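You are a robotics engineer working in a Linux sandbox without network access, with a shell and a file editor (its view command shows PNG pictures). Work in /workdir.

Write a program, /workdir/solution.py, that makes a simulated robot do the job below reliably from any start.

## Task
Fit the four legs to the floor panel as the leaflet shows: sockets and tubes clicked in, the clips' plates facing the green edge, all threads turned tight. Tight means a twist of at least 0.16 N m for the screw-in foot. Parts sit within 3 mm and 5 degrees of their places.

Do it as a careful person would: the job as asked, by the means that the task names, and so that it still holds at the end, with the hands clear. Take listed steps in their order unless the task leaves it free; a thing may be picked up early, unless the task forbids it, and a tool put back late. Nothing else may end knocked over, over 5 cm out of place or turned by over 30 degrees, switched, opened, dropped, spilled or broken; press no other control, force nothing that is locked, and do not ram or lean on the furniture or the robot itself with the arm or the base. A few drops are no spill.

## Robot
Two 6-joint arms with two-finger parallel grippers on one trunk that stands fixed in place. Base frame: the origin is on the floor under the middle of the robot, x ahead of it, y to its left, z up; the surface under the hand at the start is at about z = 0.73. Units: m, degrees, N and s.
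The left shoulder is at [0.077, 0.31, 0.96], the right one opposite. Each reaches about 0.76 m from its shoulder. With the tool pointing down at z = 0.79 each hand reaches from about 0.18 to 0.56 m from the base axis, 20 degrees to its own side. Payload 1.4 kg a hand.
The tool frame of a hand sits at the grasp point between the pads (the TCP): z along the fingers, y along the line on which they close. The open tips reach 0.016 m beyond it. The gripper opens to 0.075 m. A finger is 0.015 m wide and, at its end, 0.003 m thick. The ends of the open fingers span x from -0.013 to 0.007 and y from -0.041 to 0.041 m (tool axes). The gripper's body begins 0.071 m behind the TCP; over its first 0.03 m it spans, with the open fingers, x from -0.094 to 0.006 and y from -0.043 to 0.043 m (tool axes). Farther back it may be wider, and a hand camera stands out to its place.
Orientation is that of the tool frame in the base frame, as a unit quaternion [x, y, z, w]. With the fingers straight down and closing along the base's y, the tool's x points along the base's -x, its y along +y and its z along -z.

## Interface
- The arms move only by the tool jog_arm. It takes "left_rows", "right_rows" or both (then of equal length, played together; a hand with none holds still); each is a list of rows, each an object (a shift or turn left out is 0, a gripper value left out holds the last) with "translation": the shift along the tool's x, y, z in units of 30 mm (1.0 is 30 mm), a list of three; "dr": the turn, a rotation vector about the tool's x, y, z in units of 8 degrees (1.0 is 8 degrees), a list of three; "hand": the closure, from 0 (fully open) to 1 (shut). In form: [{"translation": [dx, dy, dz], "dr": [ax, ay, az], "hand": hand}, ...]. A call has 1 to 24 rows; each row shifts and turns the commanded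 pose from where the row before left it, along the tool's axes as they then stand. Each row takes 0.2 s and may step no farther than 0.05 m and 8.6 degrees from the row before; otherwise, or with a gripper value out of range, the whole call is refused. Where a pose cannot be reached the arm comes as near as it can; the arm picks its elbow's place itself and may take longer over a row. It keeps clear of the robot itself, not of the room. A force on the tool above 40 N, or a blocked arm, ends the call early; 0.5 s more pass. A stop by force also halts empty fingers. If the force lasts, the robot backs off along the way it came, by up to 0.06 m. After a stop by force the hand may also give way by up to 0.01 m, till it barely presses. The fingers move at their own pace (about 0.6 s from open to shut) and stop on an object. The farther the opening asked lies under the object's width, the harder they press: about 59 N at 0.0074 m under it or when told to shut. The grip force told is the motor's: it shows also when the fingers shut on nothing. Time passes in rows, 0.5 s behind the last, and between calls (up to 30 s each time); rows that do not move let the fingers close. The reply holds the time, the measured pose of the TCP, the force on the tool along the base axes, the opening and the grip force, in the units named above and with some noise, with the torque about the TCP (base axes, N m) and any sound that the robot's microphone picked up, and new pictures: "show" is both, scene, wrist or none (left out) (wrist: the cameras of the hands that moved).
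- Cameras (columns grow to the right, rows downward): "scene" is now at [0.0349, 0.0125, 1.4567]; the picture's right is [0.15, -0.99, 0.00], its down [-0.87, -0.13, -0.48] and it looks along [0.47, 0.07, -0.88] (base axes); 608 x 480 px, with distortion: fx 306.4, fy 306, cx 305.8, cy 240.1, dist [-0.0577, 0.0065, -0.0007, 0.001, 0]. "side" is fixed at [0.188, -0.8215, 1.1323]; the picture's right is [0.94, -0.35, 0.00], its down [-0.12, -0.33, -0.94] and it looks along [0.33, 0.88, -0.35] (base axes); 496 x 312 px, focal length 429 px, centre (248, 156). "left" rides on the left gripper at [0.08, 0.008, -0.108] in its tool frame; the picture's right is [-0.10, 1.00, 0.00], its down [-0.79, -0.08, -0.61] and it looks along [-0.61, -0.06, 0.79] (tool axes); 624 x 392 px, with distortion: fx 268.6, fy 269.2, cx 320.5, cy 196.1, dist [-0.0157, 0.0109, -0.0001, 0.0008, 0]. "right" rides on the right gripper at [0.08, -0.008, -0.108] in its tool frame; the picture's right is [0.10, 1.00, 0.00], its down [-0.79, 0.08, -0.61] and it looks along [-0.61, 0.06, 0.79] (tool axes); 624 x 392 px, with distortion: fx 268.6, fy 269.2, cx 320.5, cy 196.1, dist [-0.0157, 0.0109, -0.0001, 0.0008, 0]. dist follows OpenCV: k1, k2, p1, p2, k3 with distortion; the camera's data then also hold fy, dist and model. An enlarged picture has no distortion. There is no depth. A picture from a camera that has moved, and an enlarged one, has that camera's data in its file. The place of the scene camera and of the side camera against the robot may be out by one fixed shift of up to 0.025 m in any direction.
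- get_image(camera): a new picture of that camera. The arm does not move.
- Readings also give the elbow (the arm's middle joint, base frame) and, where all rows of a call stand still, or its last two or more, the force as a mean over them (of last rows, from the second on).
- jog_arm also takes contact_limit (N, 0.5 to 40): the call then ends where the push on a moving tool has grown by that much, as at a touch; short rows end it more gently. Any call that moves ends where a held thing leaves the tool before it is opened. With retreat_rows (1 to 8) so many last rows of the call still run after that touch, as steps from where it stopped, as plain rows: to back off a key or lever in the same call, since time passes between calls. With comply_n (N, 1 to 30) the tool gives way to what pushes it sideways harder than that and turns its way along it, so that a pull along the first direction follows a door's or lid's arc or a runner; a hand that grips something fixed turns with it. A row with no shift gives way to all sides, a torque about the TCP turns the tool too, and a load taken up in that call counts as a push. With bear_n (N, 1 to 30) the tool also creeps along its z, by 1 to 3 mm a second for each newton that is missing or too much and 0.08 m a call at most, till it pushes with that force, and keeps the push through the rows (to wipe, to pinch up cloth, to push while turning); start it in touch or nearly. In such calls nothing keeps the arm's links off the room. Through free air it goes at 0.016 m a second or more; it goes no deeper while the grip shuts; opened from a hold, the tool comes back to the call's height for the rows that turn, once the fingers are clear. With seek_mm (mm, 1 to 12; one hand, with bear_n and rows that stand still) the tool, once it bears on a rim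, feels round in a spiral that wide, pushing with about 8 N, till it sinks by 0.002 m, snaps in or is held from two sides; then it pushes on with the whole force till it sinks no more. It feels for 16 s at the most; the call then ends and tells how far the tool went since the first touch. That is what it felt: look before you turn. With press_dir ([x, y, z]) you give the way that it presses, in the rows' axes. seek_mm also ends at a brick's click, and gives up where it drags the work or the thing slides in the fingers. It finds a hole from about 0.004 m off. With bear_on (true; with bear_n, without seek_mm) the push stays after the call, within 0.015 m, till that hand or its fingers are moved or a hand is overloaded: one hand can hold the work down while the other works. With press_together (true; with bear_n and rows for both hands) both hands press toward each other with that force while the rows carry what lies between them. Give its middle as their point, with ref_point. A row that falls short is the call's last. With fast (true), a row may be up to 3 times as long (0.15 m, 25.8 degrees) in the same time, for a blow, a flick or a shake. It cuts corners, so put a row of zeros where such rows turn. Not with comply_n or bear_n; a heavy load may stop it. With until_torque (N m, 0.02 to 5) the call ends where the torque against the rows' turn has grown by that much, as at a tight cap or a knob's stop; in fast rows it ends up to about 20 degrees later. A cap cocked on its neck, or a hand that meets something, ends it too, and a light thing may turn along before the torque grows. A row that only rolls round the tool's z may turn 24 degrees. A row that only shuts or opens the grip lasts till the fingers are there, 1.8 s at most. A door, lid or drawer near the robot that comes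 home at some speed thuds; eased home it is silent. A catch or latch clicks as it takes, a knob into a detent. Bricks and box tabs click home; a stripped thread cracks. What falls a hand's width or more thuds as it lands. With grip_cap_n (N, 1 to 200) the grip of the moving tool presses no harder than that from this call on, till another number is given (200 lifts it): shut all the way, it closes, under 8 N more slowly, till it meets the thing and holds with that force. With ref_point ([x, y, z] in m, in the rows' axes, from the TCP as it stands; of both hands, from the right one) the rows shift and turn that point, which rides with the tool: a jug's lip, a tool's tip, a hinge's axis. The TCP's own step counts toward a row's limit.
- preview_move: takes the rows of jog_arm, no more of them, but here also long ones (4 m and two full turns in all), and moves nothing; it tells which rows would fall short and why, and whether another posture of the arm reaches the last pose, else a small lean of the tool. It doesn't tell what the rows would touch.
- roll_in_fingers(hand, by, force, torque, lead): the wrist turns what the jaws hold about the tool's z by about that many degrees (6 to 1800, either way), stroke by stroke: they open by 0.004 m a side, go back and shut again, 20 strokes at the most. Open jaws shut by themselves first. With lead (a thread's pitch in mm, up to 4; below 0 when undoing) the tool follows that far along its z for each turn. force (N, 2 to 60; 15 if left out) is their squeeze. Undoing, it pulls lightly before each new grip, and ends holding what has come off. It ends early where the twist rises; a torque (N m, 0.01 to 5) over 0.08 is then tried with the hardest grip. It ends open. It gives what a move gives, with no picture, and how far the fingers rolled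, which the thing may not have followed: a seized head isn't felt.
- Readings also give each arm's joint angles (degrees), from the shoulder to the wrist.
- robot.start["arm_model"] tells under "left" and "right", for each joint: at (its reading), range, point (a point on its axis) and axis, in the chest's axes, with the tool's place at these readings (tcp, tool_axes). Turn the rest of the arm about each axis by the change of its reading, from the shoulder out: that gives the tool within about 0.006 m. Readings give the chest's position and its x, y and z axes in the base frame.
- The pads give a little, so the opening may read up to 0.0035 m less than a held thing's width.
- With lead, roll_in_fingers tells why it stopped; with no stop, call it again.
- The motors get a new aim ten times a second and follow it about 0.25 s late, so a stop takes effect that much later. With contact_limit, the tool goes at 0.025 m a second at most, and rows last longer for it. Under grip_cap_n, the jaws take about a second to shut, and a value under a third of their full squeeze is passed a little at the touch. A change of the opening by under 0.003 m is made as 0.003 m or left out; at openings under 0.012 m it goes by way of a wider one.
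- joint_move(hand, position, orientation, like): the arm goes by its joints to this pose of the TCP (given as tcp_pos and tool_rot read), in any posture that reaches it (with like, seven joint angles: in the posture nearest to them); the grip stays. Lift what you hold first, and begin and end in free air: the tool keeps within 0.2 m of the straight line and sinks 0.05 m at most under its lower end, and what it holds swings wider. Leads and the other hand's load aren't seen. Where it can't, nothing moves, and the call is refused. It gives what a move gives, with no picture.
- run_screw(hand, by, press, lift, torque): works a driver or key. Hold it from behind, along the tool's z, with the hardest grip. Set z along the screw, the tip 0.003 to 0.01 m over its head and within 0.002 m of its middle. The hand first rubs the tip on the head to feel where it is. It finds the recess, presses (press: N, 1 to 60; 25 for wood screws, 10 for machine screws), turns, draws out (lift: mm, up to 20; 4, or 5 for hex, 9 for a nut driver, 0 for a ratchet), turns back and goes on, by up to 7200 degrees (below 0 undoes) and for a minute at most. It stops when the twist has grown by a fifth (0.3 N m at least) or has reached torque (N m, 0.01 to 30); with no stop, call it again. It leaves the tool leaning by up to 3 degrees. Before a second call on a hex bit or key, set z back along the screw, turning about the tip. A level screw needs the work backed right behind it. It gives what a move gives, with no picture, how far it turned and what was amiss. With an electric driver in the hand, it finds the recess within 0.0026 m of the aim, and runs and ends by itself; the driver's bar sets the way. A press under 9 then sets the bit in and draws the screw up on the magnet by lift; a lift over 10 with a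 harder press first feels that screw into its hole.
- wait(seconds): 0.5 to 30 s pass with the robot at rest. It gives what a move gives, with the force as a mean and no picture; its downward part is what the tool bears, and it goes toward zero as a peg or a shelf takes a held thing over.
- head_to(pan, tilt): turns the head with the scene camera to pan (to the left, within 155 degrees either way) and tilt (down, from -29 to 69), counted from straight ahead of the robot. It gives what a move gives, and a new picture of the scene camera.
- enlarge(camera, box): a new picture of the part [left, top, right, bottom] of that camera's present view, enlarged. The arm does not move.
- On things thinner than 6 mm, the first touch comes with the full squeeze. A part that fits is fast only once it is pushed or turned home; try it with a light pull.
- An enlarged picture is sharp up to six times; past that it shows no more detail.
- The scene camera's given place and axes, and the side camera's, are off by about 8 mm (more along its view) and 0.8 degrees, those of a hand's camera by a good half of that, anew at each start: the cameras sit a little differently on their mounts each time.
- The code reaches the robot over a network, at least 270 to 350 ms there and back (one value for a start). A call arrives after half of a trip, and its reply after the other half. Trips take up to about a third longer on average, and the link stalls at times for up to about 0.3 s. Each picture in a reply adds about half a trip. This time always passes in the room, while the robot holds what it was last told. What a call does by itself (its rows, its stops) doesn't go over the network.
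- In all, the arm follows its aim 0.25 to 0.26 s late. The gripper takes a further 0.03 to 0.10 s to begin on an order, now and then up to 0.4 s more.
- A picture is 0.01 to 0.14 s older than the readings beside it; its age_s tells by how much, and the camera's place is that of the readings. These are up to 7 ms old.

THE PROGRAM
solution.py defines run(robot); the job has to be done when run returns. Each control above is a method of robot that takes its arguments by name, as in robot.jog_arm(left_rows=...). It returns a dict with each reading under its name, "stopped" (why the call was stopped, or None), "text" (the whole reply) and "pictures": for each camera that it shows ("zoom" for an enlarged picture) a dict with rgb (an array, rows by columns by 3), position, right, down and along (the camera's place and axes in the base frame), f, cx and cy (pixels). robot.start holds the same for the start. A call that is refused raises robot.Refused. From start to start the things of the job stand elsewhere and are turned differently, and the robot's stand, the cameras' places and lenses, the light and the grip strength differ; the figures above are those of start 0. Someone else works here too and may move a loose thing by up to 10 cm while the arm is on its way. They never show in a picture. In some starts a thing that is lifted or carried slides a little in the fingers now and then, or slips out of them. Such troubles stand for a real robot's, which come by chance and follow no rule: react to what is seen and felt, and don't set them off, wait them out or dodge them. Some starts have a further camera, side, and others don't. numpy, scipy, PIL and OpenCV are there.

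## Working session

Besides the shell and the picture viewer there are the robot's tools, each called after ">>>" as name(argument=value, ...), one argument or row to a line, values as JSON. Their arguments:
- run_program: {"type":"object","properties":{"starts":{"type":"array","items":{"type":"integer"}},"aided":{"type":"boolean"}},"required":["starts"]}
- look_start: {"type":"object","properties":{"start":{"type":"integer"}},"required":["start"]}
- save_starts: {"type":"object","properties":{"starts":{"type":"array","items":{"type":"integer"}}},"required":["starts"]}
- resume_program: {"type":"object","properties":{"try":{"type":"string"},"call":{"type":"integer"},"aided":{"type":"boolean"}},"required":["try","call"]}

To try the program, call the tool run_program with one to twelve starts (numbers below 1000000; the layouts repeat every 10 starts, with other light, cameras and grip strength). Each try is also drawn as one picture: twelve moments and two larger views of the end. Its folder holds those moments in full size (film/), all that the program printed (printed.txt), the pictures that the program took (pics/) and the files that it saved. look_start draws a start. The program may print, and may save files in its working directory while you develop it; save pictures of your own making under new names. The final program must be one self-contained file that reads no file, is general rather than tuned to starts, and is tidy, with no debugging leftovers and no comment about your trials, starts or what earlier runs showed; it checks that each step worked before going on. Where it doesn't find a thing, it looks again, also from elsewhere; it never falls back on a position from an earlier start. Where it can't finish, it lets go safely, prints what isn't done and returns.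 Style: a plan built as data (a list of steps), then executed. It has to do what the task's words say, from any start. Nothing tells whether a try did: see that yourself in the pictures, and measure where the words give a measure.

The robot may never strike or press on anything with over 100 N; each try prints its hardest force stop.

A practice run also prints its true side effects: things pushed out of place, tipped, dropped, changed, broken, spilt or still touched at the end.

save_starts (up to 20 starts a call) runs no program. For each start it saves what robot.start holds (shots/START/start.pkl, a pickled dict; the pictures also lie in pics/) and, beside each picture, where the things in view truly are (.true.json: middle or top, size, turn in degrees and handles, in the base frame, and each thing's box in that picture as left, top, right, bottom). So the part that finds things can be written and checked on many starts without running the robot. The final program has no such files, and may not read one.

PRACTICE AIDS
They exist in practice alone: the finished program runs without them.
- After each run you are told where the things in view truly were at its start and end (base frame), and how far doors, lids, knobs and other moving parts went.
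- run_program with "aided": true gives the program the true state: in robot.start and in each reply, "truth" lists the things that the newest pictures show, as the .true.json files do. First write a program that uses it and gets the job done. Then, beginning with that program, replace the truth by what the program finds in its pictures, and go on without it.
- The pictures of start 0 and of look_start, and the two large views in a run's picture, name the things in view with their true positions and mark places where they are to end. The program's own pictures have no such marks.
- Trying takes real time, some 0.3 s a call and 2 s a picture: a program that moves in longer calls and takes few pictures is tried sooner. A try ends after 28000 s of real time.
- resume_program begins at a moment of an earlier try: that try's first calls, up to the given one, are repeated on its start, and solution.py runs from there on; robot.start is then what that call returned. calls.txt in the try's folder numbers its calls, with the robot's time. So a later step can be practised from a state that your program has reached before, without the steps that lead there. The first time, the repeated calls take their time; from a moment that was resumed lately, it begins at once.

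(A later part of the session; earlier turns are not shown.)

View /workdir/v/a.png

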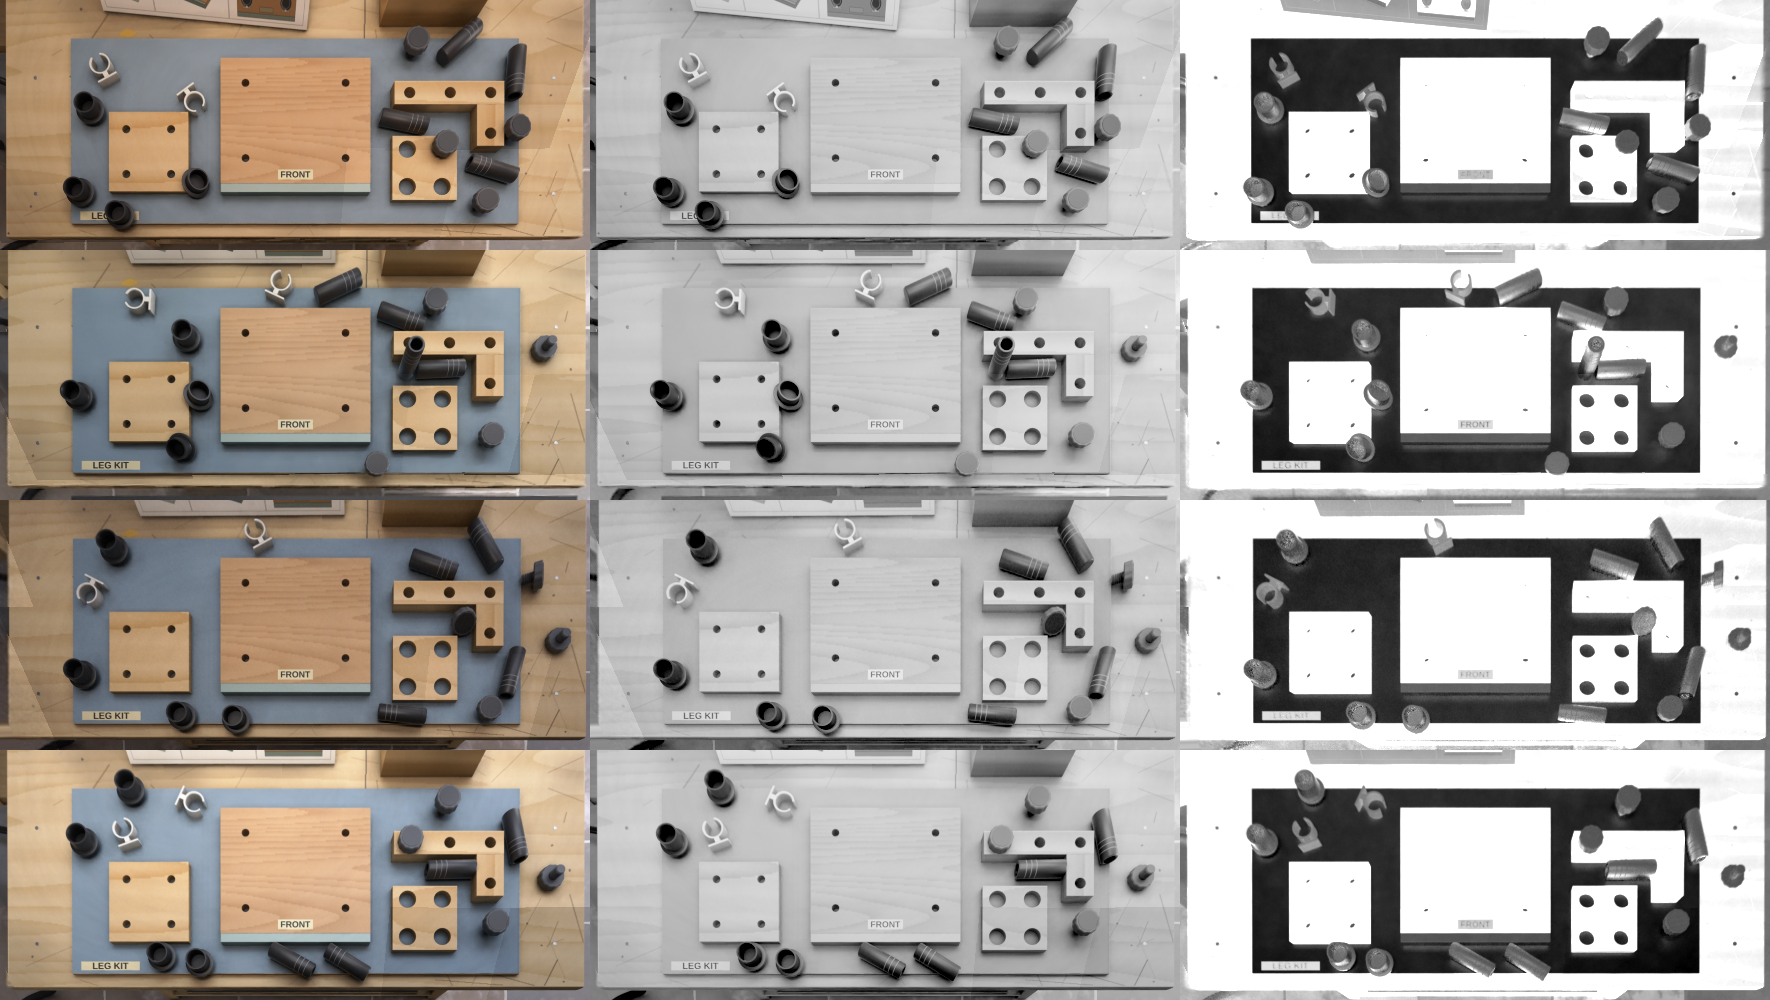

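```bash
cd /workdir && ls -la . src exp runs && wc -l src/*.py exp/*.py dev.py
```

```text
.:
total 84
drwxr-xr-x  9 agent agent 4096 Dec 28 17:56 .
drwxr-xr-x 22 root  root  4096 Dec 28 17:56 ..
-rw-r--r--  1 agent agent 5345 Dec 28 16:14 cal1.py
-rw-r--r--  1 agent agent 1068 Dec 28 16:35 cal2.py
-rw-r--r--  1 agent agent  851 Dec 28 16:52 cal3.py
-rw-r--r--  1 agent agent 1909 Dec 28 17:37 cal4.py
-rw-r--r--  1 agent agent 2784 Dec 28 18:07 dev.py
drwxr-xr-x  2 agent agent 4096 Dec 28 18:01 exp
-rw-r--r--  1 agent agent  568 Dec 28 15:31 mont.py
drwxr-xr-x  2 agent agent 4096 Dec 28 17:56 pics
drwxr-xr-x 16 agent agent 4096 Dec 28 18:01 runs
drwxr-xr-x 22 agent agent 4096 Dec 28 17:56 shots
-rw-r--r--  1 agent agent 9901 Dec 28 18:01 solution.py
drwxr-xr-x  2 agent agent 4096 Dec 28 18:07 src
drwxr-xr-x  3 agent agent 4096 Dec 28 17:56 start0
-rw-r--r--  1 agent agent  950 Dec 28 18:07 t.py
drwxr-xr-x  2 agent agent 4096 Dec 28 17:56 v

exp:
total 28
drwxr-xr-x 2 agent agent 4096 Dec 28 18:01 .
drwxr-xr-x 9 agent agent 4096 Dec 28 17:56 ..
-rw-r--r-- 1 agent agent  874 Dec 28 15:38 common.py
-rw-r--r-- 1 agent agent 1175 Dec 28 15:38 e1.py
-rw-r--r-- 1 agent agent 1970 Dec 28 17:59 e2.py
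-rw-r--r-- 1 agent agent 1700 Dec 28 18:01 e3.py
-rw-r--r-- 1 agent agent 2113 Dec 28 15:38 simple.py

runs:
total 64
drwxr-xr-x 16 agent agent 4096 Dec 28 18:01 .
drwxr-xr-x  9 agent agent 4096 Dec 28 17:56 ..
drwxr-xr-x  2 agent agent 4096 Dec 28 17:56 002_start0
drwxr-xr-x  2 agent agent 4096 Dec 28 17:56 003_start0
drwxr-xr-x  2 agent agent 4096 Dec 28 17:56 004_start0
drwxr-xr-x  2 agent agent 4096 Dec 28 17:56 004_start1
drwxr-xr-x  2 agent agent 4096 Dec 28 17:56 004_start2
drwxr-xr-x  4 agent agent 4096 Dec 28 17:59 005_start3
drwxr-xr-x  4 agent agent 4096 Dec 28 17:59 005_start4
drwxr-xr-x  4 agent agent 4096 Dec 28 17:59 005_start5
drwxr-xr-x  4 agent agent 4096 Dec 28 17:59 005_start6
drwxr-xr-x  4 agent agent 4096 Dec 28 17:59 005_start7
drwxr-xr-x  4 agent agent 4096 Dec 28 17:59 005_start8
drwxr-xr-x  4 agent agent 4096 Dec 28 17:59 005_start9
drwxr-xr-x  4 agent agent 4096 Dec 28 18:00 006_start7
drwxr-xr-x  4 agent agent 4096 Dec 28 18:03 007_start6

src:
total 40
drwxr-xr-x 2 agent agent  4096 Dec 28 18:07 .
drwxr-xr-x 9 agent agent  4096 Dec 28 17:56 ..
-rw-r--r-- 1 agent agent  5214 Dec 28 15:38 a_base.py
-rw-r--r-- 1 agent agent  9895 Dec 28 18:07 b_shapes.py
-rw-r--r-- 1 agent agent 10745 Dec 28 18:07 c_vision.py
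  151 src/a_base.py
  185 src/b_shapes.py
  209 src/c_vision.py
   18 exp/common.py
   23 exp/e1.py
   33 exp/e2.py
   30 exp/e3.py
   37 exp/simple.py
   47 dev.py
  733 total
```

```bash
cd /workdir && cat src/a_base.py src/b_shapes.py
```

```text
import itertools
from dataclasses import dataclass, field

import cv2
import numpy as np
from scipy import ndimage
from scipy.optimize import least_squares
from scipy.spatial.transform import Rotation

# --------------------------------------------------------------------------------------
# Poses (4 x 4 matrices; metres and radians)
# --------------------------------------------------------------------------------------

DEG = np.pi / 180
MM = 1e-3
EX, EY, EZ = np.eye(3)
norm = np.linalg.norm


def unit(v):
    v = np.asarray(v, float)
    return v / np.maximum(norm(v, axis=-1, keepdims=True), 1e-12)


def rot(vector):
    return Rotation.from_rotvec(vector).as_matrix()


def rotvec(matrix):
    return Rotation.from_matrix(matrix).as_rotvec()


def pose(R=np.eye(3), p=np.zeros(3)):
    R, p = np.asarray(R, float), np.asarray(p, float)
    T = np.zeros(np.broadcast_shapes(R.shape[:-2], p.shape[:-1]) + (4, 4))
    T[..., :3, :3], T[..., :3, 3], T[..., 3, 3] = R, p, 1
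    return T


def shift(x=0.0, y=0.0, z=0.0):
    return pose(p=(x, y, z))


def inverse(T):
    Rt = np.swapaxes(T[..., :3, :3], -1, -2)
    return pose(Rt, -(Rt @ T[..., :3, 3:])[..., 0])


def apply(T, points):
    points = np.asarray(points, float)
    if points.ndim == 1:
        return T[..., :3, :3] @ points + T[..., :3, 3]
    return points @ np.swapaxes(T[..., :3, :3], -1, -2) + T[..., None, :3, 3]


def nudged(T, step):
    """T after a small shift and turn (six numbers) in its own axes."""
    return T @ pose(rot(step[3:]), step[:3])


def between(A, B):
    """The shift and turn, in A's axes, that lead from pose A to pose B."""
    D = inverse(A) @ B
    return np.concatenate([D[..., :3, 3], rotvec(D[..., :3, :3])], -1)


def angle(u, v):
    return np.arccos(np.clip(np.sum(unit(u) * unit(v), -1), -1, 1))


def swing(u, v):
    """The shortest rotation that turns direction u into direction v."""
    axis = np.cross(u, v)
    if norm(axis) < 1e-9:
        axis = np.cross(u, EX if abs(unit(u)[0]) < 0.9 else EY)
    return rot(unit(axis) * angle(u, v))


def wrap(a):
    return (a + np.pi) % (2 * np.pi) - np.pi


def heading(azimuth):
    return np.stack([np.cos(azimuth), np.sin(azimuth), np.zeros(np.shape(azimuth))], -1)


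# --------------------------------------------------------------------------------------
# Arm kinematics
# --------------------------------------------------------------------------------------

SIDES = ("left", "right")
MIRROR = {"left": -1.0, "right": 1.0}
ARM_BASE = {"left": np.array([0.06, 0.3, 0.96]), "right": np.array([0.06, -0.3, 0.96])}
LINKS = np.array([[0.02, 0, 0], [0, 0, 0.264], [-0.06, 0, 0.245],
                  [0, 0, 0.075], [0, 0, 0], [0.044, 0, 0.1653]])
JOINT_AXES = np.array([EZ, EY, EY, EY, EX, EZ])
JOINT_LOW = np.array([-140, -88, 14, -88, -88, -118]) * DEG
JOINT_HIGH = np.array([140, 118, 175, 88, 88, 118]) * DEG


def chain(side, q):
    """Joint points, joint axes and the tool pose for joint angles q (..., 6)."""
    q = np.asarray(q, float)
    R = np.broadcast_to(np.eye(3), q.shape[:-1] + (3, 3))
    p = np.broadcast_to(ARM_BASE[side], q.shape[:-1] + (3,))
    points, axes = [], []
    for i, axis in enumerate(JOINT_AXES):
        points.append(p)
        axes.append(R @ axis)
        c, s = np.cos(q[..., i, None, None]), np.sin(q[..., i, None, None])
        R = R @ (c * np.eye(3) + s * np.cross(np.eye(3), axis) + (1 - c) * np.outer(axis, axis))
        p = p + R @ LINKS[i]
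    return np.stack(points, -2), np.stack(axes, -2), pose(R, p)


def forward(side, q):
    return chain(side, q)[2]


def jacobian(side, q):
    """Base-frame shift of the TCP and turn of the tool for each joint (..., 6, 6)."""
    points, axes, T = chain(side, q)
    return np.swapaxes(np.concatenate([np.cross(axes, T[..., None, :3, 3] - points), axes], -1), -1, -2)


def solve_joints(side, T):
    """Joint angles for tool poses T, and the room left to the nearest joint limit (< 0: out of reach)."""
    R = T[..., :3, :3]
    wrist = T[..., :3, 3] - R @ LINKS[5] - ARM_BASE[side]
    q1 = np.arctan2(wrist[..., 1], wrist[..., 0])
    out, across = heading(q1), heading(q1 + np.pi / 2)
    q5 = -np.arcsin(np.clip(np.sum(R[..., 2] * across, -1), -1, 1))
    pitch = np.pi - np.arctan2(np.sum(R[..., 2] * out, -1), -R[..., 2, 2])
    q6 = np.arctan2(np.sum(R[..., 0] * across, -1), np.sum(R[..., 1] * across, -1))
    r = np.hypot(wrist[..., 0], wrist[..., 1]) - LINKS[0, 0] - LINKS[3, 2] * np.sin(pitch)
    h = wrist[..., 2] - LINKS[3, 2] * np.cos(pitch)
    upper, fore = norm(LINKS[1]), norm(LINKS[2])
    stretch = (r * r + h * h - upper ** 2 - fore ** 2) / (2 * upper * fore)
    bend = np.arccos(np.clip(stretch, -1, 1))
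    q2 = np.arctan2(r, h) - np.arctan2(fore * np.sin(bend), upper + fore * np.cos(bend))
    q3 = bend + np.arctan2(-LINKS[2, 0], LINKS[2, 2])
    q = np.stack([q1, q2, q3, pitch - q2 - q3, q5, q6], -1)
    room = np.minimum(q - JOINT_LOW, JOINT_HIGH - q).min(-1)
    return q, np.where(stretch > 1, np.minimum(room, 1 - stretch), room)


def tool_axes(azimuth, lean):
    """Tool axes with level jaws, the fingers leaning from straight down toward the azimuth."""
    return rot(EZ * azimuth) @ rot(EY * (np.pi - lean))


# --------------------------------------------------------------------------------------
# The kit. Places are in the board's frame: origin on the floor under the board's middle,
# the green edge toward -x. Figures in the tables are millimetres.
# --------------------------------------------------------------------------------------

TABLE_TOP, BOARD_TOP, PANEL_TOP = 0.730, 0.739, 0.757
TABLE = np.array([-215, 480, -590, 590, 730]) * MM                  # x from, to; y from, to; top
BOARD = np.array([-190.5, 190, -460, 460, 739]) * MM
PANEL = np.array([-133, 135, -150, 150, 757]) * MM
RACKS = np.array([[-130, 29.7, 215, 375, 753], [-147.3, -18, -325.2, -195.2, 753],
                  [37, 83.2, -412.4, -195.2, 765], [-45, 37, -412.4, -358.6, 765]]) * MM
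LEG_PLACES = np.array([[85, -100], [85, 100], [-65, -100], [-65, 100]]) * MM
PANEL_HOLES = [(x, y, PANEL_TOP, 0.0075) for x, y in LEG_PLACES]    # x, y, top, radius
RACK_HOLES = {
    "socket": np.array([(x, y, 753, 8) for x in (-95, -5) for y in (250, 340)]) * MM,
    "tube": np.array([(x, y, 753, 17.2) for x in (-120, -45) for y in (-295, -225)]) * MM,
    "foot": np.array([(x, y, 765, 10.8) for x, y in ((60, -225), (60, -305), (60, -385), (-20, -385))]) * MM,
}
OUTLINE, CREASE, STRIPE, WOOD_EDGE = range(4)


def circle(radius, z, count=16):
    return heading(np.arange(count) * 2 * np.pi / count) * radius + EZ * z


def corners(xs, ys, zs):
    return np.array(list(itertools.product(xs, ys, zs)), float)


class Polygon:
    """Signed distance to a flat polygon, from a table."""
    CELL, REACH = 0.25 * MM, 0.11

    def __init__(self, points):
        size = int(2 * self.REACH / self.CELL) + 1
        inside = np.zeros((size, size), np.uint8)
        cv2.fillPoly(inside, [np.round((points + self.REACH) / self.CELL * 8).astype(np.int32)], 1, shift=3)
        out, within = (cv2.distanceTransform(m, cv2.DIST_L2, 5) for m in (1 - inside, inside))
        self.table = (out - np.maximum(within - 1, 0)) * np.float32(self.CELL)

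    def __call__(self, a, b):
        i, j = (np.clip((v + self.REACH) / self.CELL + 0.5, 0, len(self.table) - 1).astype(np.int32) for v in (a, b))
        return np.maximum(self.table[j, i], np.maximum(abs(a), abs(b)) - self.REACH)


class Shape:
    """A part's solid: convex pieces, a signed distance, and the edges that a camera sees."""
    dark, round = True, True

    def finish(self, pieces):
        self.pieces = pieces
        self.points = np.concatenate(pieces)
        self.middle = (self.points.min(0) + self.points.max(0)) / 2
        self.radius = norm(self.points - self.middle, axis=1).max()

    def edges(self, eye):
        """Points, tangents and kinds of the edges seen from the eye; outlines run with the part on their left."""
        points, tangents, kinds = self.all_edges(eye)
        toward = unit(eye - points)
        left = unit(np.cross(toward, tangents))
        steps = np.arange(1.5 * MM, 2 * self.radius, 1.5 * MM)
        steps = np.concatenate([steps, [0], -steps])[:, None]
        depths = [self.distance((points + left * d)[:, None] + steps * toward[:, None]) for d in (0.6 * MM, -0.6 * MM)]
        ahead = steps[:, 0] > 2.9 * MM
        seen = np.maximum(*(d[:, ahead].min(1) for d in depths)) > -0.1 * MM
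        on_left, on_right = (d.min(1) < 0.1 * MM for d in depths)
        outline = on_left != on_right
        tangents = np.where((on_right & outline)[:, None], -tangents, tangents)
        facing = norm(np.cross(toward, tangents), axis=1) > 0.25
        keep = seen & facing & np.where(outline, kinds != STRIPE, kinds != OUTLINE)
        return points[keep], tangents[keep], np.where(outline, OUTLINE, kinds)[keep]


class Turned(Shape):
    """A part that is round about its z, from its profile of (radius, z, kind of edge)."""

    def __init__(self, profile, stripes=()):
        profile = np.array(profile, float)
        self.profile = profile[:, :2] * MM
        self.section = Polygon(np.concatenate([self.profile, self.profile[::-1] * [-1, 1]]))
        self.walls = [(a, b) for a, b in zip(self.profile, self.profile[1:]) if b[1] - a[1] > 1.9 * MM]
        rings = [(r * MM, z * MM, k) for r, z, k in list(profile) + [s + (STRIPE,) for s in stripes]]
        rings = [(circle(r, z, int(r / (0.6 * MM))), k) for r, z, k in rings]
        self.ring_points = np.concatenate([p for p, _ in rings])
        self.ring_kinds = np.concatenate([[k] * len(p) for p, k in rings]).astype(int)
        self.finish([np.concatenate([circle(*a), circle(*b)]) for a, b in self.walls])

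    def distance(self, p):
        return self.section(np.hypot(p[..., 0], p[..., 1]), p[..., 2])

    def all_edges(self, eye):
        points, tangents = [self.ring_points], [unit(np.cross(EZ, self.ring_points))]
        for (r, low), (r_high, high) in self.walls:
            if abs(r - r_high) < 1e-6 and norm(eye[:2]) > 1.5 * r:
                for sign in (-1, 1):
                    side = r * heading(np.arctan2(eye[1], eye[0]) + sign * np.arccos(r / norm(eye[:2])))
                    z = np.arange(low + 1.5 * MM, high - MM, 3 * MM)
                    points.append(side + z[:, None] * EZ)
                    tangents.append(np.tile(EZ, (len(z), 1)))
        points = np.concatenate(points)
        return points, np.concatenate(tangents), np.pad(self.ring_kinds, (0, len(points) - len(self.ring_kinds)))


class Clip(Shape):
    """An open ring round z, with a neck and a plate toward -x."""
    dark, round = False, False

    def __init__(self, outer=19.9, inner=16.9, gap=38, neck=4, back=-30.0, front=-33.8, half=21, height=18):
        self.height = height * MM
        arc = np.linspace(gap * DEG, np.pi - neck / outer, 15)
        inside = np.linspace(np.pi, gap * DEG, 15)
        side = np.concatenate([heading(inside)[:, :2] * inner, heading(arc)[:, :2] * outer,
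                               [[back, neck], [back, half], [front, half], [front, 0]]]) * MM
        plan = np.concatenate([side, side[-2:0:-1] * [1, -1]])
        self.section = Polygon(plan)
        points, tangents = [], []
        for a, b in zip(plan, np.roll(plan, -1, 0)):
            count = max(1, int(norm(b - a) / (3 * MM)))
            for t, z in itertools.product((np.arange(count) + 0.5) / count, (0, self.height)):
                points.append([*(a + t * (b - a)), z])
                tangents.append([*unit(b - a), 0])
        self.rims, self.rim_tangents = np.array(points), np.array(tangents)
        self.posts = np.array([[x, s * half] for x in (back, front) for s in (-1, 1)]) * MM
        self.outer = outer * MM
        ring = np.linspace(gap * DEG, 2 * np.pi - gap * DEG, 11)
        pieces = [np.array([heading(a) * r + EZ * z for a in pair for r in (inner, outer) for z in (0, height)])
                  for pair in zip(ring, ring[1:])]
        pieces += [corners((back, -inner), (-neck, neck), (0, height)), corners((front, back), (-half, half), (0, height))]
        self.finish([piece * MM for piece in pieces])

    def distance(self, p):
        return np.maximum(self.section(p[..., 0], p[..., 1]), abs(p[..., 2] - self.height / 2) - self.height / 2)

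    def all_edges(self, eye):
        sides = self.outer * heading(np.arctan2(eye[1], eye[0]) + np.array([-1, 1]) * 84 * DEG)
        posts = np.concatenate([self.posts, sides[self.section(sides[:, 0], sides[:, 1]) < MM, :2]])
        posts = np.array([[x, y, z] for x, y in posts for z in np.linspace(0.15, 0.85, 5) * self.height])
        near_rim = (self.rims[:, 2] > 0) == (eye[2] > 0)
        kinds = np.concatenate([np.where(near_rim, CREASE, OUTLINE), np.full(len(posts), OUTLINE)])
        return np.concatenate([self.rims, posts]), np.concatenate([self.rim_tangents, np.tile(EZ, (len(posts), 1))]), kinds


class Woodwork:
    """The upper edges of boards and the rims of their holes; they run with the wood on their left."""
    dark = False

    def __init__(self, blocks, holes, mat=None):
        points, tangents = [], []
        for block, sign in [(b, 1) for b in blocks] + ([] if mat is None else [(mat, -1)]):
            x0, x1, y0, y1, z = block
            ring = np.array([[x0, y0, z], [x1, y0, z], [x1, y1, z], [x0, y1, z]])
            for a, b in zip(ring, np.roll(ring, -1, 0)):
                t = np.arange(4 * MM, norm(b - a) - 3 * MM, 10 * MM)
                points.append(a + t[:, None] * unit(b - a))
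                tangents.append(np.tile(sign * unit(b - a), (len(t), 1)))
        for x, y, z, r in holes:
            points.append(circle(r, z, 14) + [x, y, 0])
            tangents.append(-np.cross(EZ, circle(1, 0, 14)))
        self.points, self.tangents = np.concatenate(points), np.concatenate(tangents)

    def edges(self, eye):
        return self.points, self.tangents, np.full(len(self.points), WOOD_EDGE)


SHAPES = {
    "socket": Turned([(6, -11, OUTLINE), (7.3, -9.7, OUTLINE), (7.3, 0, OUTLINE), (28, 0, OUTLINE), (28, 3, OUTLINE),
                      (27, 4, OUTLINE), (20, 4, CREASE), (20, 26, CREASE), (17, 26, CREASE), (16.5, 4, CREASE)]),
    "tube": Turned([(14, 0, OUTLINE), (16, 2, OUTLINE), (16, 93, OUTLINE), (14.5, 95, OUTLINE), (11, 95, CREASE),
                    (11, 65, OUTLINE)], stripes=[(16, 60), (16, 70), (16, 80)]),
    "foot": Turned([(8, -22, OUTLINE), (9.7, -20, OUTLINE), (9.7, 0, OUTLINE), (22, 0, OUTLINE), (23.4, 1.5, OUTLINE),
                    (23.4, 14.5, OUTLINE), (22, 16, CREASE), (19, 16, OUTLINE), (19, 17, CREASE)]),
    "clip": Clip(),
}
WOODWORK = Woodwork([PANEL, *RACKS], np.concatenate([PANEL_HOLES, *RACK_HOLES.values()]), BOARD)


def ground(points):
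    """Height of the bench under points, and whether it is the blue board there."""
    x, y = points[..., 0], points[..., 1]
    height = np.full(x.shape, TABLE_TOP)
    for x0, x1, y0, y1, top in (BOARD, PANEL, *RACKS):
        height[(x > x0) & (x < x1) & (y > y0) & (y < y1)] = top
    return height, height == BOARD[4]
```

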